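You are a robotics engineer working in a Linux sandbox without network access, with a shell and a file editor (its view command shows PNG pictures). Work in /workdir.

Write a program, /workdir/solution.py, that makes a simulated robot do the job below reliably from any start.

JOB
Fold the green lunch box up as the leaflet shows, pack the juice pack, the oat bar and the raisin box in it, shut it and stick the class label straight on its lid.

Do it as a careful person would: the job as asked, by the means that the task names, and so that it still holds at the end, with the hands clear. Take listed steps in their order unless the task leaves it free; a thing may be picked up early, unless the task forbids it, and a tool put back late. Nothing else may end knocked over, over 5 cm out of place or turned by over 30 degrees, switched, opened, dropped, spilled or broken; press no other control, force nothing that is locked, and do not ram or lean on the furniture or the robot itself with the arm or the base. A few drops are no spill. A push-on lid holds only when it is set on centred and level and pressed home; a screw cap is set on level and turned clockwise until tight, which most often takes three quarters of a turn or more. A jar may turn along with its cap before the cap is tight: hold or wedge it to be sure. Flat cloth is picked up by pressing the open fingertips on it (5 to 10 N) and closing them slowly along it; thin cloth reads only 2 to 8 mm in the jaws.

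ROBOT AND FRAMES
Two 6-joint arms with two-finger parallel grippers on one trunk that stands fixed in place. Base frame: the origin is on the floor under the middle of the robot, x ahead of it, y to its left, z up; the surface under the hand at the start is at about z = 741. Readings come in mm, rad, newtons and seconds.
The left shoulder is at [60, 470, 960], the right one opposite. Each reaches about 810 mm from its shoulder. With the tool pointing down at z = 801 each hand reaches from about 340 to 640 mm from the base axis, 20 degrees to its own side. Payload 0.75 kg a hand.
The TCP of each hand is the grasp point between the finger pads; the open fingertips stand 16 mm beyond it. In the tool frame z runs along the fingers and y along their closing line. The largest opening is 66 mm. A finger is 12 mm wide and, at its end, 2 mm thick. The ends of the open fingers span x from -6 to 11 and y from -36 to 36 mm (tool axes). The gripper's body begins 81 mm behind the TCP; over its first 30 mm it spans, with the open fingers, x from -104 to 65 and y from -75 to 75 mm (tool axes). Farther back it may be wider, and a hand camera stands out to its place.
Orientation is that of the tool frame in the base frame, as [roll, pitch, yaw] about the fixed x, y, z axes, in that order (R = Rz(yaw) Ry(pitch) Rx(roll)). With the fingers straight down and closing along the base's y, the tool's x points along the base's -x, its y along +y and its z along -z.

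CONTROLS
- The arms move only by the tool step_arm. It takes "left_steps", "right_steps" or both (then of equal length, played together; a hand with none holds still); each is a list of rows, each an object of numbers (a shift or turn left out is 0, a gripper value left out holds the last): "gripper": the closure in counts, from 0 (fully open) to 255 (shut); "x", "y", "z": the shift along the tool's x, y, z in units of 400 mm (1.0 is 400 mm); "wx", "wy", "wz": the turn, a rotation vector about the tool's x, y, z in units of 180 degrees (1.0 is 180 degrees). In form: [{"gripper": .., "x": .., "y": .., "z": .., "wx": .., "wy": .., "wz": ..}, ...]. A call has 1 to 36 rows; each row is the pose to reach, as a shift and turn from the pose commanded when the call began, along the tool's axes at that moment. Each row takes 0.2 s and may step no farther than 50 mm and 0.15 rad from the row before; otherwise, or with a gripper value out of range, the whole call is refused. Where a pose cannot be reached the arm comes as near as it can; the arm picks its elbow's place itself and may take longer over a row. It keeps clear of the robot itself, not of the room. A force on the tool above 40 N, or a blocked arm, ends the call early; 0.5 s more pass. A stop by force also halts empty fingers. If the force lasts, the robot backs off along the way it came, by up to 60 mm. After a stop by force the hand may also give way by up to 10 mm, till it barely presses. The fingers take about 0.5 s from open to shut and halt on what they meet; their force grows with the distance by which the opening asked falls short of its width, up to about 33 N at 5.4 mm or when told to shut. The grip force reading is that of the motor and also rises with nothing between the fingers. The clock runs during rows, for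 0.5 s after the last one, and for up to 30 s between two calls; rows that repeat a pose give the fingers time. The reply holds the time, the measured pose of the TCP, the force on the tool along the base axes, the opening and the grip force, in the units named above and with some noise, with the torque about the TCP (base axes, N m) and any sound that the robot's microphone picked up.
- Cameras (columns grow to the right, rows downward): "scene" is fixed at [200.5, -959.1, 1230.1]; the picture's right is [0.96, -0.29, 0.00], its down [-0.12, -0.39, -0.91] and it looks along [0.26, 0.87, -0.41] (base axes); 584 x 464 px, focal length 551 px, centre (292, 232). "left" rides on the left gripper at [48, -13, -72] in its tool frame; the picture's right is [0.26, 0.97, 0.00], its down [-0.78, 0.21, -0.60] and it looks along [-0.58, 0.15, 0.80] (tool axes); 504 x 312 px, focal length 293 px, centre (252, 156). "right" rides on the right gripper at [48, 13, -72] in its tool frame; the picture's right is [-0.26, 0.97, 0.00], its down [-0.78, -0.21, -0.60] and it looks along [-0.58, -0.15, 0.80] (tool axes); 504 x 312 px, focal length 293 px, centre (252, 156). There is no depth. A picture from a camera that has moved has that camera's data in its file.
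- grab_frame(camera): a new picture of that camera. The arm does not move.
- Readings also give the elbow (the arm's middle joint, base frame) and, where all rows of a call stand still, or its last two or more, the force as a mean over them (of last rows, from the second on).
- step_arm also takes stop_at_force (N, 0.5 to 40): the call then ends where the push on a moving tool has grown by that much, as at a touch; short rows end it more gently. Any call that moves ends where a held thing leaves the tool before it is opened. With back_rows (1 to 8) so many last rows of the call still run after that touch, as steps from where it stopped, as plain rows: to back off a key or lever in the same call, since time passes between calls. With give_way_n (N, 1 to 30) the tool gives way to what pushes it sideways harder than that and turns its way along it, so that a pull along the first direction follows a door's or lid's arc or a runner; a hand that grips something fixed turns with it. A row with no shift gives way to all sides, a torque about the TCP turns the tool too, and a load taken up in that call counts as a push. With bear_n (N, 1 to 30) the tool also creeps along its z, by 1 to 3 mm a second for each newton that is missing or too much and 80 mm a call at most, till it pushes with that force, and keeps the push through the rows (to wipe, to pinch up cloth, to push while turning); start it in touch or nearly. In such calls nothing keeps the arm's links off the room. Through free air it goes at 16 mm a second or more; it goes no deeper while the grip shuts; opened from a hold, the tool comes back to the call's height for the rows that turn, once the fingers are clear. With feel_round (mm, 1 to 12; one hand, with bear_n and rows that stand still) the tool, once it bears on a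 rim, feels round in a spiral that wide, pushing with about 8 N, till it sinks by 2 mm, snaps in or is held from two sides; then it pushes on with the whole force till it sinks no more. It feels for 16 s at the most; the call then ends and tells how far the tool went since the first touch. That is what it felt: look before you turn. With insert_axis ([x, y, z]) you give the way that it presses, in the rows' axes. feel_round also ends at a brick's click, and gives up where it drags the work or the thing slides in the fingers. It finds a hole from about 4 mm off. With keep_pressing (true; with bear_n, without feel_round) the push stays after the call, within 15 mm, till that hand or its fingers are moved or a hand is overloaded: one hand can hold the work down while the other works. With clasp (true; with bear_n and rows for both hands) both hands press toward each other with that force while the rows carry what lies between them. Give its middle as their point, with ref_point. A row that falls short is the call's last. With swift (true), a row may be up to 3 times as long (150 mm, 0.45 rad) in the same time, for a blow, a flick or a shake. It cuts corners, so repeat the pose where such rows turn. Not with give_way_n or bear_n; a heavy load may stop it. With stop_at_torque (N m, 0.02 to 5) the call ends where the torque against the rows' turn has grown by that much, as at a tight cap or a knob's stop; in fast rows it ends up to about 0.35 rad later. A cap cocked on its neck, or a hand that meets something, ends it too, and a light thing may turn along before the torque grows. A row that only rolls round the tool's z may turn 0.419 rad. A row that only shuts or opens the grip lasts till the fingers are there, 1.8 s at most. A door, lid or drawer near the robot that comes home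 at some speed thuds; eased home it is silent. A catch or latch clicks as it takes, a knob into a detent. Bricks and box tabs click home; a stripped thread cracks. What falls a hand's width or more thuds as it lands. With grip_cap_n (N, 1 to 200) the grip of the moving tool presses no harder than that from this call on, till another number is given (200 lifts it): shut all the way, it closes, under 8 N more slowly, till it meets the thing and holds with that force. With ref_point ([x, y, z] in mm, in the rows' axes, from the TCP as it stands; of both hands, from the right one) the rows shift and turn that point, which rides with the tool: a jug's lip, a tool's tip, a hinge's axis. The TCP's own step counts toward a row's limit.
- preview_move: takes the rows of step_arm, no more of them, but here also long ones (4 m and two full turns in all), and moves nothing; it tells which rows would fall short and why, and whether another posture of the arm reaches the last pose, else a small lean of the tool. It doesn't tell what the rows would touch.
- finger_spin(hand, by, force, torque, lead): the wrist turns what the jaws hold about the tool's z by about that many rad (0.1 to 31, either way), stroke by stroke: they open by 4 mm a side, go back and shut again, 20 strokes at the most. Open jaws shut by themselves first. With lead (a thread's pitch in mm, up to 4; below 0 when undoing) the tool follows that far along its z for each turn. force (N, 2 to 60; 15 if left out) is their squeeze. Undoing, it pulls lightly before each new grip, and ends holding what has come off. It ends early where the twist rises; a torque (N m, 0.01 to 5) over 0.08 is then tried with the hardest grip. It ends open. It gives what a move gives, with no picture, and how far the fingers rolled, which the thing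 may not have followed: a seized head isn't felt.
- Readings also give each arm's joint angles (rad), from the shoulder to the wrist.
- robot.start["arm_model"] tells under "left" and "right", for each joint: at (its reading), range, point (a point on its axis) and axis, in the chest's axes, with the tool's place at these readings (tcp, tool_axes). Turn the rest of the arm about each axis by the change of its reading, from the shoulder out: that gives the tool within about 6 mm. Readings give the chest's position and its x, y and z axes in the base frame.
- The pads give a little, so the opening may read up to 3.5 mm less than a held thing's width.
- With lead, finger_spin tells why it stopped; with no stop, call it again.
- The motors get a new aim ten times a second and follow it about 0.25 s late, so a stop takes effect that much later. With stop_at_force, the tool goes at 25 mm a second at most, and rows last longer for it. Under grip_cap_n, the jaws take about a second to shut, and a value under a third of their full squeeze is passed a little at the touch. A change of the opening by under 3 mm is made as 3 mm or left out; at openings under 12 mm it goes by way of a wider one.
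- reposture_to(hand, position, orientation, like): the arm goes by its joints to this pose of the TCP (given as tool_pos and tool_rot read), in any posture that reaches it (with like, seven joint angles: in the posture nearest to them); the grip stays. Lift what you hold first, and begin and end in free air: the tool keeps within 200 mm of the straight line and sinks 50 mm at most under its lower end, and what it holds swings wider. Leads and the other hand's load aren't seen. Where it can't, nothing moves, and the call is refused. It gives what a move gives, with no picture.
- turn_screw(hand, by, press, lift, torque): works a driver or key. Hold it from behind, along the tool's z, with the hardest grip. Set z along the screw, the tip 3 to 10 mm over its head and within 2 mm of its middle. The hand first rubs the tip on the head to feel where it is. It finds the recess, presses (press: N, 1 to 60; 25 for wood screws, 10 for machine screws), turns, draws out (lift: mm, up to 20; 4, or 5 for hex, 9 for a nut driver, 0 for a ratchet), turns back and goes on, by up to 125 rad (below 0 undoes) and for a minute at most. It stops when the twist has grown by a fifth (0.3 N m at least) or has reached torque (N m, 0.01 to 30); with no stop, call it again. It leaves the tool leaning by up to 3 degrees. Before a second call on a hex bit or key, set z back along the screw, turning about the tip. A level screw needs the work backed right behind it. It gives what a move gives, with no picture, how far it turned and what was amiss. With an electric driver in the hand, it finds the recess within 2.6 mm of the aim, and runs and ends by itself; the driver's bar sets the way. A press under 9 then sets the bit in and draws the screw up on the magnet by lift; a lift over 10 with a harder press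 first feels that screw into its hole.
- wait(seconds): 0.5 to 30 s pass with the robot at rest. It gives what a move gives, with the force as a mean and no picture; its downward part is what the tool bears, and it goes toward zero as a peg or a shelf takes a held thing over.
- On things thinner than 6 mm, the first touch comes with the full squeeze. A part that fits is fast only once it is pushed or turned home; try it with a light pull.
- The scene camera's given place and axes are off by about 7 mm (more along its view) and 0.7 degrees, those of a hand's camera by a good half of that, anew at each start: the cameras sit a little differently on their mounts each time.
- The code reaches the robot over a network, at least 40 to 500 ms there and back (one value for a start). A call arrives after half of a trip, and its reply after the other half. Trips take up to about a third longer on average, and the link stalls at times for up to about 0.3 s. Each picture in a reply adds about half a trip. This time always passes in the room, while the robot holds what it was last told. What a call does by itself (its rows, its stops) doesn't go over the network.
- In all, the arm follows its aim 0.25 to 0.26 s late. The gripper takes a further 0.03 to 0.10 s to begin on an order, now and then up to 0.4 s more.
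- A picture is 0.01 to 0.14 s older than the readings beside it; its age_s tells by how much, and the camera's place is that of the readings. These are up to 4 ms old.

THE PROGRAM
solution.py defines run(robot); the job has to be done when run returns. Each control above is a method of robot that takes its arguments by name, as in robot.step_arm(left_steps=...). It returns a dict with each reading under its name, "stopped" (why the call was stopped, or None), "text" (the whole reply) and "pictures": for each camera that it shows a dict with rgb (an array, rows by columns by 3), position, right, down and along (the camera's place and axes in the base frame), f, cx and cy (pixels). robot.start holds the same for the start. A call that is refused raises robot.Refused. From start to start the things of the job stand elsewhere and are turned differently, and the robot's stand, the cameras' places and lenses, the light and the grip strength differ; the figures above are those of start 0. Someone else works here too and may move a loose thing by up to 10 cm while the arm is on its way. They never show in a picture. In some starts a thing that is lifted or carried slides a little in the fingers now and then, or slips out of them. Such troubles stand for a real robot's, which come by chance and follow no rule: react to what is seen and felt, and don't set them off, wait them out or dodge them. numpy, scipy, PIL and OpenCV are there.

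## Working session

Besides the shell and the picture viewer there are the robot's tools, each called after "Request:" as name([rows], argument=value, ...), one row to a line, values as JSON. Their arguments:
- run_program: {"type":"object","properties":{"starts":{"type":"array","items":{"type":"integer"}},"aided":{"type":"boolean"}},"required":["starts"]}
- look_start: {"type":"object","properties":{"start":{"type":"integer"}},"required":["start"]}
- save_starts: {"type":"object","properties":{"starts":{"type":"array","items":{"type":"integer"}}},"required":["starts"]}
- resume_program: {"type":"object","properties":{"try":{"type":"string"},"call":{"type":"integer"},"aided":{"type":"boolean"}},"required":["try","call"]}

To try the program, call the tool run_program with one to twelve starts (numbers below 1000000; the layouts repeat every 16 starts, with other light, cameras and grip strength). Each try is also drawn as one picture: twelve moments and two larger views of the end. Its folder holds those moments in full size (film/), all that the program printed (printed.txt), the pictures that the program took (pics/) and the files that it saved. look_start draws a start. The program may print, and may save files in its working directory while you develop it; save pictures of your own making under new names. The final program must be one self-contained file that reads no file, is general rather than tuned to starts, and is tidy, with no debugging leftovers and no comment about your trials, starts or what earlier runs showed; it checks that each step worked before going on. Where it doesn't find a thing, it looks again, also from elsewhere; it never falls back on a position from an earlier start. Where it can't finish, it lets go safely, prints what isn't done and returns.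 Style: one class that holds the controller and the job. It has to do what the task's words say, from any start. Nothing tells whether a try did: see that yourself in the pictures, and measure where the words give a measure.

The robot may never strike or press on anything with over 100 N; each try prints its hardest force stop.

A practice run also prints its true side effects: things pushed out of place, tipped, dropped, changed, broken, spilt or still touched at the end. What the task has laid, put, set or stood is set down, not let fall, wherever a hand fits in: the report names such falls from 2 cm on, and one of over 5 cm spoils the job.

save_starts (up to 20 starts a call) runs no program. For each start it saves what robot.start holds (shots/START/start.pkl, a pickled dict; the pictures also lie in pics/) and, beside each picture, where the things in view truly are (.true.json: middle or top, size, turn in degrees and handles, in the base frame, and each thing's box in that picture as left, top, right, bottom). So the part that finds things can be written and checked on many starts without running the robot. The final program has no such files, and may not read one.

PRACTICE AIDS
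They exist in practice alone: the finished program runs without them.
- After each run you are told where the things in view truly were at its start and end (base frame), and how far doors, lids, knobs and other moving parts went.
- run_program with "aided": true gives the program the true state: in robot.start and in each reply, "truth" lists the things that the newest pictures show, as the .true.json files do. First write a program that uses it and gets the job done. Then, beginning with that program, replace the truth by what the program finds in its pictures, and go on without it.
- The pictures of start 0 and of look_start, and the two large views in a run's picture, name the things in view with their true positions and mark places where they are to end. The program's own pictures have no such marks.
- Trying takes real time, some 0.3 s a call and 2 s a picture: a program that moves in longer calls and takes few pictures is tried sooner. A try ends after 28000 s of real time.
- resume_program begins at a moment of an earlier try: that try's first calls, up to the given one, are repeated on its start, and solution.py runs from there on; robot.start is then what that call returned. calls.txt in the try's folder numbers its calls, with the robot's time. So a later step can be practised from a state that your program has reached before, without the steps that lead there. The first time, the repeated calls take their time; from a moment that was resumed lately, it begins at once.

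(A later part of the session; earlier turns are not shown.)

```bash
cd /workdir; cat dev/harness.py; wc -l dev/src/*
```

```text
import builtins,pickle,base64,zlib,time,traceback
np.set_printoptions(precision=1,suppress=True,linewidth=220)
MOCK=None
_out=open('out.txt','w')
def print(*a): builtins.print(*[x[:150] if isinstance(x,str) and x.startswith('Setback') else x for x in a],file=_out,flush=True)
TN={'front':'front wall','back':'back wall','lid':'lid','flap':'tuck flap'}
for _s in SIDES:
    TN.update({f'{_s} front ear':f'{_s} front ear',f'{_s} back ear':f'{_s} back ear',f'{_s} outer':f'{_s} outer wall',f'{_s} top':f'{_s} wall top',f'{_s} inner':f'{_s} inner wall',f'{_s} wing':f'{_s} lid wing'})
def abbr(n): return ''.join(w[0] for w in n.split()) if ' ' in n else {'lid':'lid'}.get(n,n[:2])
class Spy:
    def __init__(s,r): s.r=r; s.start=r.start; s.Refused=r.Refused; s.n=0; s.truth={}; s.new={}; s.note(r.start); s.log=[]
    def note(s,L):
        s.new={t['name'].replace('green lunch box ',''):t for t in L.get('truth') or []}; s.truth.update(s.new)
    def __getattr__(s,name):
        def call(**k):
            L=getattr(s.r,name)(**k); s.n+=1; s.note(L)
            if name!='grab_frame':
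                extra=[l for l in L['text'].split('\n') if not l.startswith(('left_','right_','t:','chest','left joints','right joints','stops so far'))]
                if extra: print('  !',s.n,' '.join(extra).split(';')[0][:110])
            return L
        return call
KEEP=('aim','adrift','push','variant','command','friction','opening','hand','things','casts','state','covariance','load','workers','table','memory','clicks','done','tries','packed','middle','on_table')
class Dev(LunchBoxJob):
    verbose=0; cheat=False
    def __init__(s,robot):
        super().__init__(Spy(robot)); s.obs=[]; s.pics={}; s.ck={}; s.finds=[]
        if CKPT:
            d=pickle.loads(zlib.decompress(base64.b85decode(CKPT))); s.robot.n=d.pop('n'); s.robot.truth=d.pop('truth'); s.__dict__.update(d); s.load=None
    def mark(s,name):
        s.ck[name]=pickle.dumps(dict({k:getattr(s,k) for k in KEEP if hasattr(s,k) and k!='load'},n=s.robot.n,truth=s.robot.truth)); print('== MARK',name,s.robot.n,'t',s.reply['t'],'cpu',round(time.process_time()))
    def prepare(s,cam,pic):
        v=super().prepare(cam,pic); v.n=s.robot.n
        s.pics[v.n,cam]=dict(pic={k:x for k,x in pic.items() if k!='rgb'},reply={k:x for k,x in s.reply.items() if k not in('pictures','truth','text','arm_model')},truth=s.robot.new,state=s.state.copy())
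        return v
    def brief(s,T=None):
        T=s.robot.new if T is None else T; b=T.get('green lunch box'); o=''
        if b: o='d%s %.1f t%s '%(apply(inv(s.footing()),vec(*b['centre'])-1.5*Z),wrap(b['yaw']-s.state[YAW]),b['tilt'])
        return o+' '.join('%s=%.0f'%(abbr(n),T[t]['now']) for n,t in TN.items() if t in T and abs(T[t]['now']-s.angle(n))>1.5)
    def observe(s,views,doubts=None,*a,**k):
        s.obs.append(dict(views=[(v.n,v.camera) for v in views],doubts=doubts,a=a,k=k,state=s.state.copy(),cov=s.covariance.copy(),things=pickle.dumps({n:(t.body.corners,t.pose) for n,t in s.things.items()}),casts={c:[np.median(x,0)] if x else [] for c,x in s.casts.items()},truth=dict(s.robot.truth)))
        old=s.state.copy(); ok=super().observe(views,doubts,*a,**k); T={}
        for v in views: T.update(s.pics[v.n,v.camera]['truth'])
        s.obs[-1].update(after=s.state.copy(),seen=T,ok=ok)
        print('obs%d'%(len(s.obs)-1),views[-1].n,''.join(v.camera[0] for v in views),'ok' if ok else 'FAIL','%d/%d'%s.quality[::-1],'mv %.0f %.0f'%(norm((s.state-old)[:2]),(s.state-old)[YAW]),' '.join('%s:%.0f'%(abbr(n) if n!='floor' else 'tip',s.angle(n)) for n,p in s.panels.items() if abs(s.state-old)[p.index]>2),'|',s.brief(T))
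        if s.cheat:
            for n,t in TN.items():
                if t in T and abs(T[t]['now']-s.angle(n))>3: s.state[s.panels[n].index]=T[t]['now']
        return ok
    chunk=0
    def move(s,w,*a,**k):
        if s.chunk and len(w)>s.chunk+2:
            p=k.get('push',0); p0=s.push
            for i in range(0,len(w),s.chunk): s.move(w[i:i+s.chunk],*a,**dict(k,push=p and p0+(p-p0)*min(1,(i+s.chunk)/len(w))))
            return
        try: super().move(w,*a,**k)
        finally:
            if s.verbose:
                R=s.footing()[:3,:3]
                print('  mv',s.robot.n,'err',(apply(s.tool(),TIP)-apply(w[-1][0],TIP))@R,'F',(np.array(s.reply[s.hand+'_contact_force'])@R).round(),'w %.0f/%.1f %.0f'%(w[-1][1],s.width(),s.reply[s.hand+'_gripper_force']),'p%.0f'%s.push,*([np.int32(1000*(s.read_joints(s.hand)-s.aim[s.hand])),''.join('-0+'[int(round(f))+1] for f in s.friction[s.hand])] if s.verbose>1 else []))
            if s.trace: s.S('  >')
    trace=False; shown={}
    def S(s,tag,all=False):
        s.robot.grab_frame(camera='scene'); T=s.robot.truth; b=T['green lunch box']; o=[]
        for n,t in TN.items():
            if t in T and abs(T[t]['now']-s.shown.get(n,0))>1.5: o.append('%s=%.0f'%(abbr(n),T[t]['now'])); s.shown[n]=T[t]['now']
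        if s.handpics: s.robot.grab_frame(camera=s.hand)
        if o or tag!='  >': print(tag,s.robot.n,'t%.0f w%.1f p%.0f'%(s.reply['t'],s.width(),s.push),'box %.0f %.0f'%tuple(apply(inv(s.footing()),vec(*b['centre']))[:2]),round(wrap(b['yaw']-s.state[YAW])),b['tilt'],*o)
    def perform(s,*strokes,**k):
        def spy(st):
            if hasattr(st.act,'spied'): return st
            def act(legs,**v):
                d=s.state[:3]-SHOULDER[s.hand]
                print('DO',s.last,'t%.0f'%s.reply['t'],st.name.replace(' the ',' '),s.hand[0],*[x if isinstance(x,str) else np.int32(x[:2,3] if np.ndim(x)==2 else x) for x in v.values()],'@%.0f %.0f %.0f'%(*s.state[:2],wrap(s.state[YAW])),'r%.0f/%.0f'%(norm(d[:2]),wrap(s.state[YAW]-bearing(d))))
                if MOCK: MOCK.doing=st.name
                if st.name.split()[0] in s.watch: s.trace=True
                try: return st.act(legs,**v)
                finally:
                    s.trace=False
                    if st.name.split()[0] in('lift','fold','lock','shut','right'): s.S('  =')
                    if st.name.split()[0] in('pack','stick','press'): s.items()
            act.spied=1; return st._replace(act=act)
        return super().perform(*map(spy,strokes),**k)
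    def get_ready(s,*a):
        r=super().get_ready(*a)
        s.ck['s%d'%s.robot.n]=pickle.dumps(dict({k:getattr(s,k) for k in KEEP if hasattr(s,k) and k!='load'},n=s.robot.n,truth=s.robot.truth)); s.last=s.robot.n
        return r
    watch=(); caps=dict(lift=5,fold=5,lock=0,shut=2,pack=3,set=3,take=5,stick=1,clear=3)
    def is_stuck(s):
        return s.setbacks>3 or any(c>s.caps.get(n.split()[0],99) for n,c in s.tries.items() if not (n.split()[0] in('lock','shut') and n.split()[2] in s.done))
    def T(s,r,chunk=0,hand=False):
        def act(legs,**v):
            s.trace=True; s.chunk=chunk; s.handpics=hand
            try: r.act(legs,**v)
            finally: s.trace=False; s.chunk=0; s.handpics=False
        return r._replace(act=act)
    handpics=False
    def items(s):
        if MOCK: return
        T=s.robot.truth; b=T['back wall']; yaw=bearing(b['axis']); yaw=s.state[YAW]+wrap(yaw-s.state[YAW],180)
        B=shift(vec(*b['centre'][:2],s.state[TABLE]))@turn(Z,yaw)@shift(-54*Y)
        print('  items',*['%s %s %.0f t%s;'%(n[:3],apply(inv(B),vec(*T[n]['centre'])).round(),wrap(T[n]['yaw']-yaw,180),T[n]['tilt']) for n in list(FOOD)+['class label'] if n in T and norm(vec(*T[n]['centre'])-B[:3,3])<120])
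    def find(s,view,name,near,reach):
        rec=dict(view=(view.n,view.camera),name=name,near=near,reach=reach,state=s.state.copy(),things=pickle.dumps({n:(t.body.corners,t.pose) for n,t in s.things.items()}),casts={c:[np.median(x,0)] if x else [] for c,x in s.casts.items()})
        ok=super().find(view,name,near,reach); t=s.pics[view.n,view.camera]['truth'].get({'feeder':'class label'}.get(name,name)); s.finds.append(dict(rec,truth=t))
        if t and view.camera!='scene':
            P=shift(vec(*t['centre']))@turn(Z,t['yaw']); D=inv(P)@s.things[name].pose if ok else None
            if not ok or s.lk<.75 or norm(D[:2,3])>15 or abs(wrap(bearing(D[:,0]),180))>4:
                print('find%d'%(len(s.finds)-1),view.n,name,reach,'%.2f'%s.lk,*([D[:3,3],round(wrap(bearing(D[:,0]),180))] if ok else ['FAIL']))
                if s.cheat and name in FOOD and (not ok or norm(D[:2,3])>9 or abs(wrap(bearing(D[:,0]),180))>8):
                    P[2,3]=s.state[TABLE]+FOOD[name][2]/2; s.things[name]=SimpleNamespace(body=solid(corners(*np.outer(FOOD[name],(-.5,.5)))),pose=P); ok=True
        return ok
    def glimpse(s,*a):
        r=super().glimpse(*a); s.lk=r[0]; return r
    lk=1
    def why(s,st,hand='left',chart=True):
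        make,variants,moving=st.plan,st.variants,st.moving
        R=np.arange(260,661,50); A=np.arange(-180,180,10); M=np.full((len(R),len(A)),-1.); PP=s.panel_poses()
        for v in variants:
            poses,_=s.course(make(**v)); B=[(b,p) for p in poses for b in [s.lens[hand]]+s.gripper]
            g={n:s.gap(B,apply(PP[n],s.panels[n].body.cloud)) for n in s.panels if n not in moving}; g['table']=min(apply(p,b.corners)[:,2].min() for b,p in B)-s.state[TABLE]
            bad={n:round(x) for n,x in g.items() if x<1}
            if bad: print(*v.values(),bad); continue
            mv=np.array([[s.footing(s.placed((60+r,SHOULDER[hand][1],a))) for a in A] for r in R])@inv(s.footing())
            for b in(1,-1): M=np.maximum(M,s.joint_room(s.inverse(hand,mv[:,:,None]@np.array(poses),b)))
        d=s.state[:3]-SHOULDER[hand]; print('    -180     -90      0        90   now r %.0f yaw %.0f'%(norm(d[:2]),wrap(s.state[YAW]-bearing(d))))
        for r,m in zip(R,M):
            if chart and m.max()>0: print(r,''.join('#' if x>.15 else '+' if x>0 else '.' for x in m))
    def check_things(s):
        T=s.robot.truth; o=''
        for n,t in s.things.items():
            k={'feeder':'class label'}.get(n,n)
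            if k in T: o+=' %s %s %.1f'%(n[:3],t.pose[:3,3]-T[k]['centre'],wrap(bearing(t.pose[:,0])-T[k]['yaw'],180))
        print('things',o)
    def angles(s,cam='scene'):
        s.snap(cam); T=s.robot.truth; print('   now',' '.join('%s=%.0f'%(abbr(n),T[t]['now']) for n,t in TN.items() if t in T and abs(T[t]['now'])>2))
def run(robot):
    j=Dev(robot)
    try: test(j)
    except Exception as e: print(*['%s:%d'%(f.name,f.lineno) for f in traceback.extract_tb(e.__traceback__)][1:],repr(e))
    finally:
        j.mark('end'); pickle.dump(dict(obs=j.obs,pics=j.pics,ck=j.ck,finds=j.finds),open('log.pkl','wb'))
   252 dev/src/00_head.py
   193 dev/src/10_arm.py
   118 dev/src/20_world.py
   274 dev/src/30_sight.py
   261 dev/src/40_plan.py
   196 dev/src/50_survey.py
   364 dev/src/60_fold.py
   183 dev/src/70_pack.py
    71 dev/src/80_shut.py
    93 dev/src/90_label.py
    48 dev/src/95_job.py
  2053 total
```

```bash
cd /workdir; for s in 2 8; do echo "## $s"; cat runs/115_start$s/printed.txt | tail -5; tail -6 runs/115_start$s/out.txt | cut -c1-160; tail -3 runs/115_start$s/calls.txt | cut -c1-200; done; free -m; cat /sys/fs/cgroup/memory.max 2>/dev/null; cat /sys/fs/cgroup/memory.events 2>/dev/null
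```

```text
## 2
obs31 181 sl ok 155/163 mv 6 0 rbe:9 | d[-8.   0.4  0.5] -0.3 t0 fr=85 rfe=-3
  = 183 t349 w66.0 p0 box -8 0 0 0 rbe=8
obs32 186 sl ok 155/162 mv 0 0  | d[-7.8  0.7  0.5] -0.3 t0 fr=85 rfe=-3
DO 183 t353 lift right back ear l 52 0 1 @385 482 -23 r325/-25
obs33 197 sl ok 155/161 mv 10 -2 rbe:34 | d[-7.6  0.6  0.5] 0.2 t0 fr=85 rfe=-3
  = 199 t373 w65.6 p0 box -8 1 0 0 rbe=33
197 373.5 s grab_frame
198 373.9 s grab_frame
199 374.9 s grab_frame
## 8
obs21 127 sl ok 146/179 mv 1 1  | d[-4.   0.5  2.2] 0.1 t0 lfe=-16 rfe=-6
  = 129 t279 w66.0 p0 box -4 0 0 0 fr=89 lfe=-16 rfe=-6
obs22 132 sl ok 152/171 mv 1 0  | d[-5.   0.6  2.2] 0.1 t0 lfe=-16
DO 129 t287 lift left back ear l 52 12 -1 @359 414 -36 r304/-25
obs23 142 sl ok 166/183 mv 2 -0 lbe:36 | d[-4.2  0.8  2.3] 0.1 t0 fr=89 fl=0 lfe=-16
  = 144 t308 w65.6 p0 box -4 1 0 0 lbe=36
142 308.9 s grab_frame
143 309.4 s grab_frame
144 310.7 s grab_frame
               total        used        free      shared  buff/cache   available
Mem:            3984         347        3672          13         176        3636
Swap:              0           0           0
```

```bash
cd /workdir; cat dev/src/40_plan.py
```

```text
    # ---- Planning ----

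    def obstacles(self, hand, without=(), other_posture=None):
        """Points on everything but the box and this arm."""
        other = HANDS[hand == 'left']
        other_arm = self.arm_bodies(other, self.posture(other) if other_posture is None else other_posture, OPEN)
        return self.cloud(self.room_bodies(without) + other_arm + [(self.pedestal, shift(SHOULDER[hand]))])

    def clearance(self, hand, q, opening, points):
        """How far the arm, with what it carries, keeps from the points, the table and itself."""
        bodies = self.arm_bodies(hand, q, opening)
        lowest = min(apply(pose, body.corners)[:, 2].min() for body, pose in bodies)
        return min(lowest - self.state[TABLE], self.gap(bodies, points), self.gap(bodies[4:6], self.cloud(bodies[3:4])) + 5)

    def joint_rows(self, hand, start, goal):
        """Postures from start to goal, near enough to each other to be rows."""
        poses = [self.forward(hand, q) for q in np.linspace(start, goal, 9)]
        need = max(max(norm(b[:3, 3] - a[:3, 3]) / 34, norm(turn_between(a, b)) / 6.2) for a, b in zip(poses, poses[1:]))
        return np.linspace(start, goal, int(max(8 * need, np.abs(goal - start).max() / 0.25)) + 2)[1:]

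    def route(self, hand, goal, opening):
        """A clear way to a posture, through raised postures if need be."""
        start = self.aim[hand] + self.offsets(hand)
        points = np.vstack([self.obstacles(hand), self.cloud(self.box_bodies())])
        ends = [self.clearance(hand, q, opening, points) - 2 for q in (start, goal)]
        for attempt in range(60):
            vias = [q - min(0.15 * attempt, 0.6) * vec(0, 1, 0, 0, 0, 0) + (attempt > 4) * self.random.normal(0, 0.2, 6)
                    for q in (start, goal)]
            if attempt > 4:
                vias = [q + (via - q) * self.random.uniform(0.3, 1.3) for q, via in zip((start, goal), vias)]
            stops = [start] + [np.clip(via, JOINT_LOW, JOINT_HIGH) for via in vias if attempt] + [goal]
            qs = np.vstack([self.joint_rows(hand, a, b) for a, b in zip(stops, stops[1:])])
            if all(self.clearance(hand, qs[i], opening, points) > min(18, ends[0] + 3 * i, ends[1] + 3 * max(len(qs) - 2 - i, 0))
                   for i in self.random.permutation(len(qs))):
                return qs
        raise Setback('there is no clear way for the arm')

    def travel(self, hand, goal, opening=OPEN):
        """Takes a hand to a true posture and makes it the working hand."""
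        if hand != self.hand:
            self.park(self.hand)
        opening = self.opening[hand] if self.load else opening
        qs = self.route(hand, goal, opening) - self.offsets(hand)
        self.hand = hand
        self.drive(hand, qs, [opening] * len(qs))
        if hand in self.adrift or np.abs(self.read_joints(hand) - qs[-1]).max() > 0.2:
            self.reposture(hand, qs[-1])

    def park(self, hand):
        if np.abs(self.posture(hand) - PARKED).max() > 0.15:
            self.hand = hand
            self.travel(hand, PARKED, OPEN)

    def look(self, target, toward=Z, distance=210.0, insist=4.0, hand=None, roll=None):
        """A hand camera's picture of the target, from as near to the given side as is handy."""
        hand = hand or self.hand
        sides = [unit(toward)] + [vec(cos(a) * cos(e), sin(a) * cos(e), sin(e)) for e in (78, 60, 42) for a in range(0, 360, 30)]
        cameras = np.array([frame(target + distance * side, -side, vec(1, 0.1, 0.01)) @ turn(Z, spin)
                            for side in sides for spin in range(0, 360, 30)])
        qs = self.inverse(hand, cameras @ inv(MOUNT[hand]), 1)
        cost = norm(qs - self.posture(hand), axis=1) + insist * norm(cameras[:, :3, 2] + unit(toward), axis=1)
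        if roll is not None:
            cost += 2 * np.abs(qs[:, 5] - roll)
        points = np.vstack([self.obstacles(hand), self.cloud(self.box_bodies())])
        for i in np.argsort(cost):
            if self.joint_room(qs[i:i + 1]) > 0 and qs[i, 2] > 0.65 and self.clearance(hand, qs[i], OPEN, points) > 22:
                self.travel(hand, qs[i], OPEN)
                return self.snap(hand)
        raise Setback('there is no place to look from')

    @staticmethod
    def at_tip(pose, opening, finger=0):
        """The waypoint that puts the tip of a finger (-1 or 1), or the point between the tips, at a pose."""
        return pose @ shift(-TIP - finger * opening / 2 * Y), opening

    def stroke_is_clear(self, hand, qs, openings, things, panels):
        """The whole hand keeps off the things; all but the fingers keeps off the table and these panels."""
        return all(self.gap(self.arm_bodies(hand, qs[i], openings[i]), things) > 7 and self.clearance(hand, qs[i], None, panels) > 0.5
                   for i in self.random.permutation(len(qs)))

    def review(self, doubts=None, slide=6.0):
        """Looks what a stroke has done to the box, from more sides if the first look shows too little."""
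        self.loosen(slide, 3.0)
        views = [self.snap(self.hand)]
        for attempt, side in enumerate((None, 60, -60, 20, -100, 100)):
            if attempt == 3:
                self.park(self.hand)
                self.find_box([self.snap('scene')])
            if attempt:
                middle = self.cloud(self.box_bodies()).mean(0)
                views.append(self.look(middle, apply(turn(Z, self.state[YAW] + side), vec(0, -0.7, 1)), 300))
            some = [self.snap('scene')] + views[-2:]
            if (attempt > 1 or sum(self.agreement(view, self.state, self.panels)[0] for view in some) > 100) and self.observe(some, doubts):
                return
        raise Setback('the box cannot be made out')

    def course(self, legs):
        """The poses and openings of a whole stroke, in coarse steps."""
        waypoints = sum(legs.values(), [])
        return self.rows(waypoints[:1] + waypoints, swing=12)

    def placed(self, place):
        """The estimate with the box at another place (x, y, yaw)."""
        state = self.state.copy()
        state[PLACE] = place
        return state

    def choose(self, stroke, margin=0.0):
        """The stroke with a hand, a first posture and a variant that make it; None if there are none."""
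        if self.overlap(self.footing()[None], stroke.support)[0] < -10 or self.gap(self.room_bodies(), apply(self.footing(), stroke.swept)) < 4:
            return None
        panels = self.cloud(self.box_bodies(without=stroke.moving))
        options = []
        for rank, variant in enumerate(stroke.variants):
            poses, openings = self.course(stroke.plan(**variant))
            for hand, bend in itertools.product(self.hands_for(stroke), (1, -1)):
                qs = self.inverse(hand, poses, bend)
                room = self.joint_room(qs)
                if room > margin:
                    cost = 0.2 * rank / len(stroke.variants) - min(room, 0.25) + 0.01 * norm(qs[0] - self.posture(hand))
                    cost += 0.08 * self.ways_tried[stroke.name, hand, str(variant)]
                    options.append((cost, hand, qs, openings, variant))
        for _, hand, qs, openings, variant in sorted(options, key=lambda option: option[0]):
            if self.stroke_is_clear(hand, qs, openings, self.obstacles(hand, stroke.touching, PARKED), panels):
                return (stroke, hand, qs[0], variant) if not stroke.after or self.choose(stroke.after) else None
        return None

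    def perform(self, *strokes, may_shift=True):
        """Makes one of the strokes, once the hand has seen from close by, or from elsewhere, that its subject is still there."""
        confirmed = False
        for _ in range(5):
            stroke, hand, q, variant = self.get_ready(strokes, may_shift)
            if stroke.after:
                self.perform(stroke.after, may_shift=False)
                return self.perform(stroke._replace(after=None), may_shift=False)
            planned, opening = stroke.plan(**variant)['enter'][0]
            self.travel(hand, q, opening)
            ready = self.sees(stroke.subject) or confirmed
            if not ready:
                self.review() if stroke.subject == 'box' else self.seek(stroke.subject)
            legs = stroke.plan(**variant)
            confirmed = norm(legs['enter'][0][0][:3, 3] - planned[:3, 3]) < 15
            if ready and confirmed:
                self.tries[stroke.name] += 1
                self.ways_tried[stroke.name, hand, str(variant)] += 1
                return stroke.act(legs, **variant)
        raise Setback(f'nothing stays in sight to {strokes[0].name}')

    def overlap(self, poses, points):
        """For each pose of the points, how far they lie within the part of the table that is known."""
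        moved = poses[:, :2] @ np.insert(points, 3, 1, axis=1).T
        return -(self.table[:, :2] @ moved + self.table[:, 2:]).max((1, 2))

    def room_map(self, bodies):
        """Gives a function that tells for many moves of some points roughly how far they keep from the bodies."""
        corner, free = vec(-400, -800, self.state[TABLE] - 4), np.ones((180, 250, 40), bool)

        def cells(moves, points):
            moved = np.float32(moves[:, :3] / 8) @ np.float32(np.insert(points, 3, 1, axis=1).T)
            return tuple(np.clip(np.int32(moved[:, i] - corner[i] / 8), 0, size - 1) for i, size in enumerate(free.shape))

        free[cells(np.eye(4)[None], self.cloud(bodies))] = False
        distance = 8 * distance_transform_edt(free)
        return lambda moves, points: distance[cells(moves, points)].min(1)

    def scope(self, stroke, moves, distance, only=None):
        """For each way to make a stroke (or only one leg): its joint room and first posture after each move of the box."""
        panels = self.cloud(self.box_bodies(without=stroke.moving))
        supported = (self.overlap(moves @ self.footing(), stroke.support) > 0) & (distance(moves @ self.footing(), stroke.swept) > 14)
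        for variant, hand in itertools.product(stroke.variants, self.hands_for(stroke)):
            poses, openings = self.course({name: leg for name, leg in stroke.plan(**variant).items() if only in (None, name)})
            bodies = [body for pose in poses for body in self.hand_bodies(hand, pose)]
            clear = min(self.gap(bodies, panels, 2), self.cloud(bodies)[:, 2].min() - self.state[TABLE]) > 1
            bodies += [body for waypoint in zip(poses, openings) for body in self.finger_bodies(*waypoint)]
            swept = thinned(self.cloud(bodies), 22)
            least = distance(np.eye(4)[None], swept)[0]
            if least > 19 or not self.choose(stroke._replace(variants=[variant], hands=[hand])):
                least = 19
            for bend in (1, -1):
                first = self.inverse(hand, moves @ poses[0], bend)
                room = self.joint_room(first[:, None]) * supported * clear
                for some in poses[::5] + [np.array(poses)]:
                    room[room > 0] = self.joint_room(self.inverse(hand, moves[room > 0, None] @ some, bend))
                room[room > 0] *= distance(moves[room > 0], swept) >= max(least, 1)
                yield room, first

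    def make_way(self, strokes, reach, margin):
        """Slides the box toward the nearest place within reach where one of the strokes can be made, as far as one grip goes."""
        state, distance = self.state, self.room_map(self.room_bodies() + [(self.pedestal, shift(place)) for place in SHOULDER.values()])
        span, turns = (40, 1) if 'lid' in self.done else (reach // 20, 36)
        cells = corners(range(2 * span + 1), range(2 * span + 1), range(turns))
        places = state[PLACE] + (cells - (span, span, 0)) * (20, 20, 10)
        moves = standing(places, state[TABLE]) @ inv(self.footing())
        leeway = np.minimum(distance(moves, thinned(self.cloud(self.box_bodies()), 18)),
                            self.overlap(moves @ self.footing(), self.panels['floor'].body.corners) + 30)
        here = (cells == (span, span, 0)).all(1)
        free = leeway >= min(leeway[here][0], margin)
        cells, places, moves, here, cramp = cells[free], places[free], moves[free], here[free], np.maximum(40 - leeway[free], 0)
        graph, layers = self.slide_graph(cells, moves, cramp, distance)
        count, (cost, previous) = len(cells), csgraph.dijkstra(graph, True, here.argmax(), True)
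        rooms = np.array([self.room_for(stroke, moves, distance) for stroke in strokes])
        stretch = np.min([norm(places[:, :2] - shoulder[:2], axis=1) for shoulder in SHOULDER.values()], 0).clip(440)
        cost = np.where((rooms.max(0) > 0.05) & ~here, cost[:count] + 5 * cramp + 3 * stretch - 1500 * rooms.sum(0), np.inf)
        for _ in range(25):
            path = [cost.argmin()]
            if np.isinf(cost[path[0]]):
                break
            self.state = self.placed(places[path[0]])
            possible = any(self.choose(stroke, 0.04) for stroke in strokes)
            self.state = state
            cost[np.abs(cells - cells[path[0]]).max(1) <= 1] = np.inf
            while previous[path[0]] >= 0:
                path.insert(0, previous[path[0]])
            held = np.array(list(itertools.takewhile(lambda node: node >= count, path[1:])))
            slide = layers[held[0] // count](places[held % count])
            if possible and self.choose(slide):
                self.perform(slide, may_shift=False)
                return True
        return False

    def expect(self, angles, spread=40, slide=12):
        """Looks how near some creases have come to the angles that a stroke should have left them at."""
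        self.state = self.bent(angles)
        self.review({name: angle + spread for name, angle in angles.items()}, slide)

    def slide_graph(self, cells, moves, cramp, distance):
        """The efforts of sliding the box between cells: one layer of nodes for the box let go, and one for each grip on it."""
        pairs = cKDTree(cells, boxsize=(99, 99, 36)).query_pairs(1.8, output_type='ndarray')
        a, b = np.vstack([pairs, pairs[:, ::-1]]).T
        effort = norm(wrap(cells[a] - cells[b], 36), axis=1) * (10 + cramp[a] + cramp[b])
        layers, links = [None], [np.zeros((0, 3))]
        for way in (self.sliding, self.dragging):
            stroke = way(self.state[PLACE][None])
            for (start, _), (room, posture) in zip(self.scope(stroke, moves, distance), self.scope(stroke, moves, distance, 'leave')):
                taken, held, base = np.flatnonzero(start > 0.03), np.flatnonzero(room > 0.03), len(layers) * len(cells)
                follows = (np.minimum(room[a], room[b]) > 0.03) & (np.abs(posture[a] - posture[b]).max(1) < 0.5)
                follows &= (cells[a, 2] == cells[b, 2]) | (way == self.sliding)
                links += [np.c_[a + base, b + base, effort][follows], np.c_[taken, taken + base, 400 - 200 * start[taken]],
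                          np.c_[held + base, held, np.ones(len(held))]]
                layers.append(way)
        *ends, efforts = np.vstack(links).T
        return csr_matrix((efforts, np.int32(ends)), [len(layers) * len(cells)] * 2), layers

    def hands_for(self, stroke):
        return [hand for hand in stroke.hands if hand in self.workers or len(stroke.hands) == 1]

    def get_ready(self, strokes, may_shift=True):
        """Chooses the first of the strokes that is within reach, sliding the box till there is one."""
        for _ in range(8):
            choice = next(filter(None, map(self.choose, strokes)), None)
            if choice:
                return choice
            if not may_shift:
                break
            if not (self.make_way(strokes, 280, 15) or 'room' in self.done and self.make_way(strokes, 480, 10)):
                if 'room' in self.done:
                    raise Setback(f'there is no room to {strokes[0].name}')
                self.make_room()
                return self.get_ready(strokes)
        raise Setback(f'the hand cannot get there to {strokes[0].name}')
```

```bash
cd /workdir/dev; cat mall.sh; cat mock.py | head -80; cat core.py
```

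```text
#!/bin/bash
# all stands on the mock; strokes/slides/asides
cd /workdir; cp solution.py /tmp/sol_mock.py; export SOL=/tmp/sol_mock.py; A=${@:-$(seq 0 15) 18 34 21 22 23 40 26 42 27 44 45 30 46 31}
printf '%s\n' $A | xargs -P2 -I{} sh -c 'OMP_NUM_THREADS=1 OPENBLAS_NUM_THREADS=1 python dev/mock.py {} > /tmp/mo_{}.txt 2>&1'
for i in $A; do f=/tmp/mo_$i.txt; echo -n "$i:$(grep -c ^DO $f)/$(grep -Ec 'slide box|drag box' $f)/$(grep -c 'DO.*aside' $f)$(grep -Eo '[A-Za-z]*(Setback|Error)\(.*' $f | tail -1) "; done; echo
# mock.py start... : runs solution.py's test on a kinematic stand-in (no physics, predictions are believed)
import sys,os,pickle,glob,json,time
D='/tmp/mock'+sys.argv[1]; os.makedirs(D,exist_ok=True); os.chdir(D)
def one(i):
    G={}; exec(compile(open(os.environ.get('SOL','/workdir/solution.py')).read(),'/workdir/solution.py','exec'),G); globals().update({k:v for k,v in G.items() if k not in('print','__builtins__')})
    J=G['LunchBoxJob']; T={}
    for f in glob.glob(f'/workdir/shots/{i}/pics/*.true.json'):
        for t in json.load(open(f))['things']: T[t['name']]=t
    TAB=[(-7,135),(31,279),(54,147),(14,157),(-1,120),(55,105),(12,164),(12,133),(52,226),(14,145),(54,136),(4,115),(15,194),(0,219),(-13,119),(12,211)]
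    b0=[t for f in glob.glob(f'/workdir/shots/{i%16}/pics/*.true.json') for t in json.load(open(f))['things'] if t['name']=='green lunch box'][0]; b1=T['green lunch box']
    BENCH=shift(vec(*b1['centre'])-1.5*Z)@turn(Z,TAB[i%16][0]+b1['yaw']-b0['yaw'])@shift(-TAB[i%16][1]*X); G['BENCH']=BENCH
    class R:
        class Refused(Exception): pass
        def __init__(s):
            s.start=pickle.load(open(f'/workdir/shots/{i}/start.pkl','rb')); s.start['truth']=list(T.values()); s.L=dict(s.start,text='t:',truth=[]); j=J(s); s.cmd=j.command; s.q=j.aim; s.pics=0
        def put(s,h):
            P=s.cmd[h]; s.L=dict(s.L,**{h+'_tool_pos':list(P[:3,3]),h+'_tool_rot':list(Rotation.from_matrix(P[:3,:3]).as_euler('xyz')),h+'_joint angles':np.insert(s.q[h]*JOINT_SIGN[h],2,0)}); return s.L
        def goto(s,h,P,near):
            s.cmd[h]=P; q=min((J.inverse(h,[P],b)[0] for b in(1,-1)),key=lambda q:norm(q-near)); s.q[h]=q-J.lag(q,0)
        def reposture_to(s,hand,position,orientation,like):
            P=shift(position);P[:3,:3]=Rotation.from_euler('xyz',orientation).as_matrix(); s.goto(hand,P,np.delete(like,2)*JOINT_SIGN[hand]); return s.put(hand)
        def step_arm(s,**k):
            for h in HANDS:
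                B=s.cmd[h]
                for r in k.get(h+'_steps',[]):
                    P=B@shift(400*vec(r['x'],r['y'],r['z']))@turn(180*vec(r['wx'],r['wy'],r['wz']))
                    if max(norm(P[:3,3]-s.cmd[h][:3,3])/50,norm(turn_between(P,s.cmd[h]))/8.59)>1+2*k.get('swift',0): raise s.Refused('row too long')
                    s.goto(h,P,s.q[h]); s.L['t']=round(s.L['t']+.2,1); s.L['text']='heard: click' if s.doing.startswith('lock') else 't:'; s.L[h+'_gripper_width']=max(8 if s.doing.startswith('lock') else next((v[0] for n,v in FOOD.items() if n in s.doing),s.min_w),66*(1-r['gripper']/255))
                s.put(h)
                p=apply(inv(BENCH),apply(J.links(h,s.q[h])[-1],TIP))
                if s.doing.startswith('feel') and p[2]<0 and p[0]>0 and p[1]>-640: s.L[h+'_joint angles']=np.insert(J.inverse(h,[shift(-p[2]*Z)@J.links(h,s.q[h])[-1]],1)[0]*JOINT_SIGN[h],2,0)
            return s.L
        min_w=2.2; doing=''
        def wait(s,**k): return s.L
        def grab_frame(s,camera): s.pics+=1; return dict(pictures=s.start['pictures'])
    def observe(s,views,*a,**k):
        s.quality=(1,1)
        if s.table is None: b=T['green lunch box']; s.state[:3]=vec(*b['centre'])-1.5*Z; s.state[YAW]=b['yaw']; s.got=1
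        return True
    TH=pickle.load(open(f'/workdir/shots/{i}/things.pkl','rb'))
    def P(t): return shift(vec(*t['centre']))@turn(Z,t['yaw'])
    TH.update({n:(corners(*np.outer(FOOD[n],(-.5,.5))),P(T[n])) for n in FOOD},feeder=(np.vstack([FEEDER,LABEL]),P(T['class label'])))
    seek=J.seek
    def seek2(s,n): s.had=dict(getattr(s,'had',{}),**s.things); seek(s,n)
    J.seek=seek2
    def give(s,n):
        if s.table is None: s.things[n]=SimpleNamespace(body=solid(TH[n][0],14),pose=TH[n][1])
        elif n not in s.things: s.things[n]=getattr(s,'had',{}).get(n) or SimpleNamespace(body=solid(TH[n][0],14),pose=TH[n][1])
        s.had=dict(getattr(s,'had',{}),**s.things); return True
    J.find_leaflet=lambda s,v:give(s,'leaflet'); J.find=lambda s,v,n,*a:give(s,n); J.glimpse=lambda s,v,n,*a:(1,s.footing() if n=='label' else s.had[n].pose if n in s.had else TH[n][1]); J.find_box=lambda s,v:s.observe(v)
    J.observe=observe; prep=J.prepare; cache={}
    J.prepare=lambda s,c,p: cache.get(c) or cache.setdefault(c,prep(s,c,p))
    r=R(); G['MOCK']=r
    if G['CKPT']:
        d=pickle.loads(zlib.decompress(base64.b85decode(G['CKPT']))); r.cmd=d['command']; r.q=d['aim']
        for h in HANDS: r.put(h)
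        r.start=dict(r.L)
    t=time.time(); G['run'](r); o=open('out.txt').read().split('\n')
    print('START',i,'cpu',round(time.time()-t),'pics',r.pics); print('\n'.join(l for l in o if os.environ.get('V') or not l.startswith(('obs','  mv','  !'))))
for i in sys.argv[1:]: one(int(i))
import glob,pickle,json,sys,time
SRC=''.join(open(f).read() for f in sorted(glob.glob('/workdir/dev/src/*.py')))
open('/tmp/core_all.py','w').write(SRC)
exec(compile(SRC,'/tmp/core_all.py','exec'))
np.set_printoptions(precision=2,suppress=True,linewidth=200)
def fake(start): return LunchBoxJob(SimpleNamespace(start=start))
def overlay(j,v,state=None,k=2):
    state=j.state if state is None else state
    im=cv2.resize(np.uint8(np.clip(v.rgb,0,255))[...,::-1],None,fx=k,fy=k,interpolation=cv2.INTER_CUBIC)
    P,u,n,w,_=j.edges(v,state,j.panels)
    if len(u):
        o,c=j.match(v,u,n,1)
        for a,oo,cc in zip(u,o,c): cv2.circle(im,tuple(map(int,np.round((a+.5)*k-.5))),1,(0,255,255) if cc>.2 and abs(oo)<2 else (0,0,255),-1)
    return im
def sheet(ims,cols,out='/tmp/m.png'):
    h=max(i.shape[0] for i in ims);w=max(i.shape[1] for i in ims)
    W=np.zeros((h*((len(ims)+cols-1)//cols),w*min(cols,len(ims)),3),np.uint8)
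    for k,i in enumerate(ims): W[h*(k//cols):][:i.shape[0],w*(k%cols):][:,:i.shape[1]]=i
    cv2.imwrite(out,W)
def truth(i):
    T={}
    for f in glob.glob(f'/workdir/shots/{i}/pics/*.true.json'):
        for t in json.load(open(f))['things']: T[t['name']]=t
    return T
class Replay:
    def __init__(s,name):
        s.dir=min(glob.glob(f'/workdir/runs/{name}*'),key=len); s.log=pickle.load(open(s.dir+'/log.pkl','rb')); s.j=fake(next(iter(s.log['pics'].values()))['reply']); s.j.workers=list(HANDS)
    def view(s,n,cam):
        e=s.log['pics'][n,cam]; s.j.reply=e['reply']
        F=sorted(glob.glob(s.dir+'/pics/*.png'),key=lambda f:int(f.split('/')[-1].split('_')[0])); K=[int(l.split()[0]) for l in open(s.dir+'/calls.txt') if 'grab_frame' in l]; f=F[K.index(n)-len(K)]; assert cam in f.split('/')[-1]
        return s.j.prepare(cam,dict(e['pic'],rgb=cv2.imread(f)[...,::-1]))
    def load(s,k):
        o=s.o=s.log['obs'][k]; j=s.j; j.state=o['state'].copy(); j.covariance=o['cov'].copy(); j.casts={c:list(x)*5 for c,x in o['casts'].items()}
        j.things={n:SimpleNamespace(body=solid(c),pose=p) for n,(c,p) in pickle.loads(o['things']).items()}
        return [s.view(*v) for v in o['views']]
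    def at(s,mark):
        d=pickle.loads(s.log['ck'][mark]); s.j.__dict__.update(d); j=s.j
        for h in HANDS: j.reply=dict(j.reply,**{h+'_joint angles':np.insert(j.aim[h]*JOINT_SIGN[h],2,0)})
        return j
def why(j,st,hands=None,lim=-0.3):
    panels=j.cloud(j.box_bodies(without=st.moving))
    for v in st.variants[:40]:
        poses,op=j.course(st.plan(**v))
        for hand in hands or j.hands_for(st):
            for b in(1,-1):
                qs=j.inverse(hand,poses,b); room=j.joint_room(qs)
                if room>lim:
                    other=HANDS[hand=='left']
                    O=dict({n:j.cloud([(t.body,t.pose)]) for n,t in j.things.items() if n not in st.touching},plate=j.cloud(j.room_bodies()[:1]),ped=j.cloud([(j.pedestal,shift(SHOULDER[hand]))]),arm=j.cloud(j.arm_bodies(other,PARKED,OPEN)))
                    g={n:min(j.gap(j.arm_bodies(hand,q,o),P) for q,o in zip(qs,op)) for n,P in O.items()}
                    m=np.minimum(qs-JOINT_LOW,JOINT_HIGH-qs).min(0)
                    print(*[x if isinstance(x,str) else np.round(x[:2,3] if np.ndim(x)==2 else x) for x in v.values()],hand,b,'room %.2f j%d'%(room,m.argmin()),{n:round(x) for n,x in g.items() if x<8},'clear %.0f'%min(j.clearance(hand,q,None,panels) for q in qs))
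def mockat(i,mark='end'):
    j=fake(pickle.load(open(f'/workdir/shots/{i}/start.pkl','rb'))); j.__dict__.update(pickle.loads(pickle.load(open(f'/tmp/mock{i}/log.pkl','rb'))['ck'][mark]))
    for h in HANDS: j.reply=dict(j.reply,**{h+'_joint angles':np.insert(j.aim[h]*JOINT_SIGN[h],2,0)})
    return j
def plan_view(j,extra=None,k=.35):
    im=np.full((int(1200*k),int(1900*k),3),255,np.uint8); f=lambda P:np.int32(np.c_[(950-P[:,1])*k,(1100-P[:,0])*k])
    cv2.polylines(im,[cv2.convexHull(f(np.array(j.on_table)))],True,(200,150,0))
    for b,p in j.room_bodies()+[(j.pedestal,shift(s)) for s in SHOULDER.values()]: cv2.polylines(im,[cv2.convexHull(f(apply(p,b.corners)))],True,(0,0,200))
    for b,p in j.box_bodies(): cv2.polylines(im,[cv2.convexHull(f(apply(p,b.corners)))],True,(0,140,0))
    if extra is not None:
        for u in f(extra): cv2.circle(im,tuple(map(int,u)),1,(0,0,0),-1)
    return im
```

```bash
cd /workdir/dev; cat > /tmp/mem.py <<'E'
exec(open('/workdir/dev/core.py').read())
import tracemalloc,resource
R=Replay('115_start10'); print(list(R.log['ck'])[:14])
j=R.at(list(R.log['ck'])[8]); print(j.done)
print('rss',resource.getrusage(0).ru_maxrss/1e3)
j.perform=lambda *a,**k:None
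st=j.tray_strokes()
print([s.name for s in st])
for reach in (280,480):
    tracemalloc.start(); t=time.time()
    print(j.make_way(st,reach,15), tracemalloc.get_traced_memory()[1]/1e6, time.time()-t,resource.getrusage(0).ru_maxrss/1e3)
    tracemalloc.stop()
E
python3 /tmp/mem.py
```

```text
['s38', 's49', 's59', 's73', 's82', 's96', 's110', 's123', 's137', 's146', 's162', 's177', 's188', 's206']
set()
rss 106.68
['fold the front']
True 1303.144708 53.07263159751892 1428.308
True 1486.929591 64.25837850570679 1635.9
```

```bash
cd /workdir/dev; cat ed.py; python3 ed.py inverse joint_room room_for links forward; cat > /tmp/mem.py <<'E'
exec(open('/workdir/dev/core.py').read())
import cProfile,pstats,resource
R=Replay('115_start10')
j=R.at(list(R.log['ck'])[8]); print(j.done)
j.perform=lambda *a,**k:None
st=j.tray_strokes()
cProfile.run('print(j.make_way(st,280,15))','/tmp/p.out')
pstats.Stats('/tmp/p.out').sort_stats('tottime').print_stats(10)
print('rss',resource.getrusage(0).ru_maxrss/1e3)
E
python3 /tmp/mem.py | cut -c1-150
```

```text
import re,glob
def F(n): return glob.glob(f'/workdir/dev/src/{n}*.py')[0]
def sub(n,a,b):
    s=open(F(n)).read(); assert s.count(a)==1,(s.count(a),a); open(F(n),'w').write(s.replace(a,b))
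def put(n,text):
    "replace (or append) whole methods"
    for m in re.split(r'(?m)(?<!@staticmethod\n)^(?=    (?:@staticmethod|def ))',text.strip('\n')+'\n'):
        if not m.strip(): continue
        name=re.search(r'def (\w+)',m).group(1); m=m.rstrip('\n')+'\n\n'
        for f in sorted(glob.glob('/workdir/dev/src/*.py')):
            s=open(f).read(); k=find(name,s)
            if k: open(f,'w').write(s[:k.start()]+m+s[k.end():]); break
        else: open(F(n),'a').write(m)
def find(name,s): return re.search(r'(?ms)^(    @staticmethod\n)?    def %s\(.*?(?=^    (?:@|def |# ----)|^\S|\Z)'%name,s)
def drop(*names):
    for name in names:
        for f in glob.glob('/workdir/dev/src/*.py'):
            s=open(f).read(); k=find(name,s)
            if k: open(f,'w').write(s[:k.start()]+s[k.end():])
if __name__=='__main__':
    import sys
    for name in sys.argv[1:]:
        for f in glob.glob('/workdir/dev/src/*.py'):
            k=find(name,open(f).read())
            if k: print(k.group(0),end='')
def rep(a,b):
    "replace unique text anywhere"
    hits=[f for f in glob.glob('/workdir/dev/src/*.py') if a in open(f).read()]
    assert len(hits)==1 and open(hits[0]).read().count(a)==1,(hits,a)
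    s=open(hits[0]).read(); open(hits[0],'w').write(s.replace(a,b))
    @staticmethod
    def inverse(hand, poses, bend):
        """Joint angles for each pose, with the wrist bent down (bend = 1) or up (-1)."""
        poses = np.asarray(poses)
        x, y, z = np.moveaxis(poses[..., :3, 3] - HAND * poses[..., :3, 2] - SHOULDER[hand], -1, 0)
        waist = np.arctan2(y, x)
        elbow = np.arccos(np.clip((x * x + y * y + z * z - UPPER_ARM ** 2 - FOREARM ** 2) / (2 * UPPER_ARM * FOREARM), -1, 1))
        shoulder = np.arctan2(np.hypot(x, y), z) - np.arctan2(FOREARM * np.sin(elbow), UPPER_ARM + FOREARM * np.cos(elbow))
        x, y, z = np.moveaxis(poses[..., :3, :3], (-2, -1), (0, 1))
        x, y = x * np.cos(waist) + y * np.sin(waist), y * np.cos(waist) - x * np.sin(waist)
        x, z = x * np.cos(shoulder + elbow) - z * np.sin(shoulder + elbow), z * np.cos(shoulder + elbow) + x * np.sin(shoulder + elbow)
        return np.stack([waist, shoulder - ELBOW_OFFSET, elbow + ELBOW_OFFSET, np.arctan2(bend * y[2], bend * x[2]),
                         bend * np.arccos(np.clip(z[2], -1, 1)), np.arctan2(bend * z[1], -bend * z[0])], -1)

    @staticmethod
    def joint_room(qs):
        """How far (rad) a run of postures keeps from the joints' ends, from a straight wrist and from a jump."""
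        room = np.minimum(np.minimum(qs - JOINT_LOW, JOINT_HIGH - qs), np.abs(qs[..., 4:5]) - 0.2).min((-2, -1))
        return np.minimum(room, 0.8 - np.abs(np.diff(qs, axis=-2)).max((-2, -1), initial=0))

    def room_for(self, stroke, moves, distance):
        """The joint room that a stroke has after each move of the box; none where the box bars the way to what must be fetched for it."""
        room = np.max([room for room, _ in self.scope(stroke, moves, distance)], 0) if stroke.subject == 'box' else np.ones(len(moves))
        fetching = stroke.after and stroke.after.subject != 'box' and self.choose(stroke.after._replace(moving=self.panels))
        if fetching:
            _, hand, q, variant = fetching
            qs = self.inverse(hand, self.course(stroke.after.plan(**variant))[0], np.sign(q[4]))
            way = self.room_map([body for q in qs for body in self.arm_bodies(hand, q)])
            room *= way(moves, thinned(self.cloud(self.box_bodies()), 18)) > 15
        return room.clip(0, 0.25)

    @staticmethod
    def links(hand, q):
        """Poses of the waist, upper arm, forearm, rolled forearm, wrist and tool."""
        q = np.degrees(q)
        offset = np.degrees(ELBOW_OFFSET)
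        waist = shift(SHOULDER[hand]) @ turn(Z, q[0])
        upper = waist @ turn(Y, q[1] + offset)
        fore = upper @ shift(UPPER_ARM * Z) @ turn(Y, q[2] - offset)
        rolled = fore @ shift(FOREARM * Z) @ turn(Z, q[3])
        wrist = rolled @ turn(Y, q[4])
        return waist, upper, fore, rolled, wrist, wrist @ shift(HAND * Z) @ turn(Z, q[5])

    def forward(self, hand, q):
        return self.links(hand, q)[-1]

set()
True
Mon Jan  4 16:52:44 2027    /tmp/p.out

         1782956 function calls (1782900 primitive calls) in 50.595 seconds

   Ordered by: internal time
   List reduced from 286 to 10 due to restriction <10>

   ncalls  tottime  percall  cumtime  percall filename:lineno(function)
     2352   11.063    0.005   11.713    0.005 /tmp/core_all.py:270(inverse)
      486    9.499    0.020   21.999    0.045 /tmp/core_all.py:1001(<lambda>)
     1948    7.294    0.004    8.640    0.004 /tmp/core_all.py:997(<genexpr>)
    60899    4.914    0.000    4.914    0.000 {method 'reduce' of 'numpy.ufunc' objects}
      487    3.076    0.006   11.763    0.024 /tmp/core_all.py:995(cells)
        1    2.950    2.950   38.363   38.363 /tmp/core_all.py:1063(slide_graph)
      325    2.493    0.008   41.631    0.128 /tmp/core_all.py:1003(scope)
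     2352    1.160    0.000    2.582    0.001 /tmp/core_all.py:284(joint_room)
        1    0.863    0.863   50.586   50.586 /tmp/core_all.py:1024(make_way)


rss 1428.54
```

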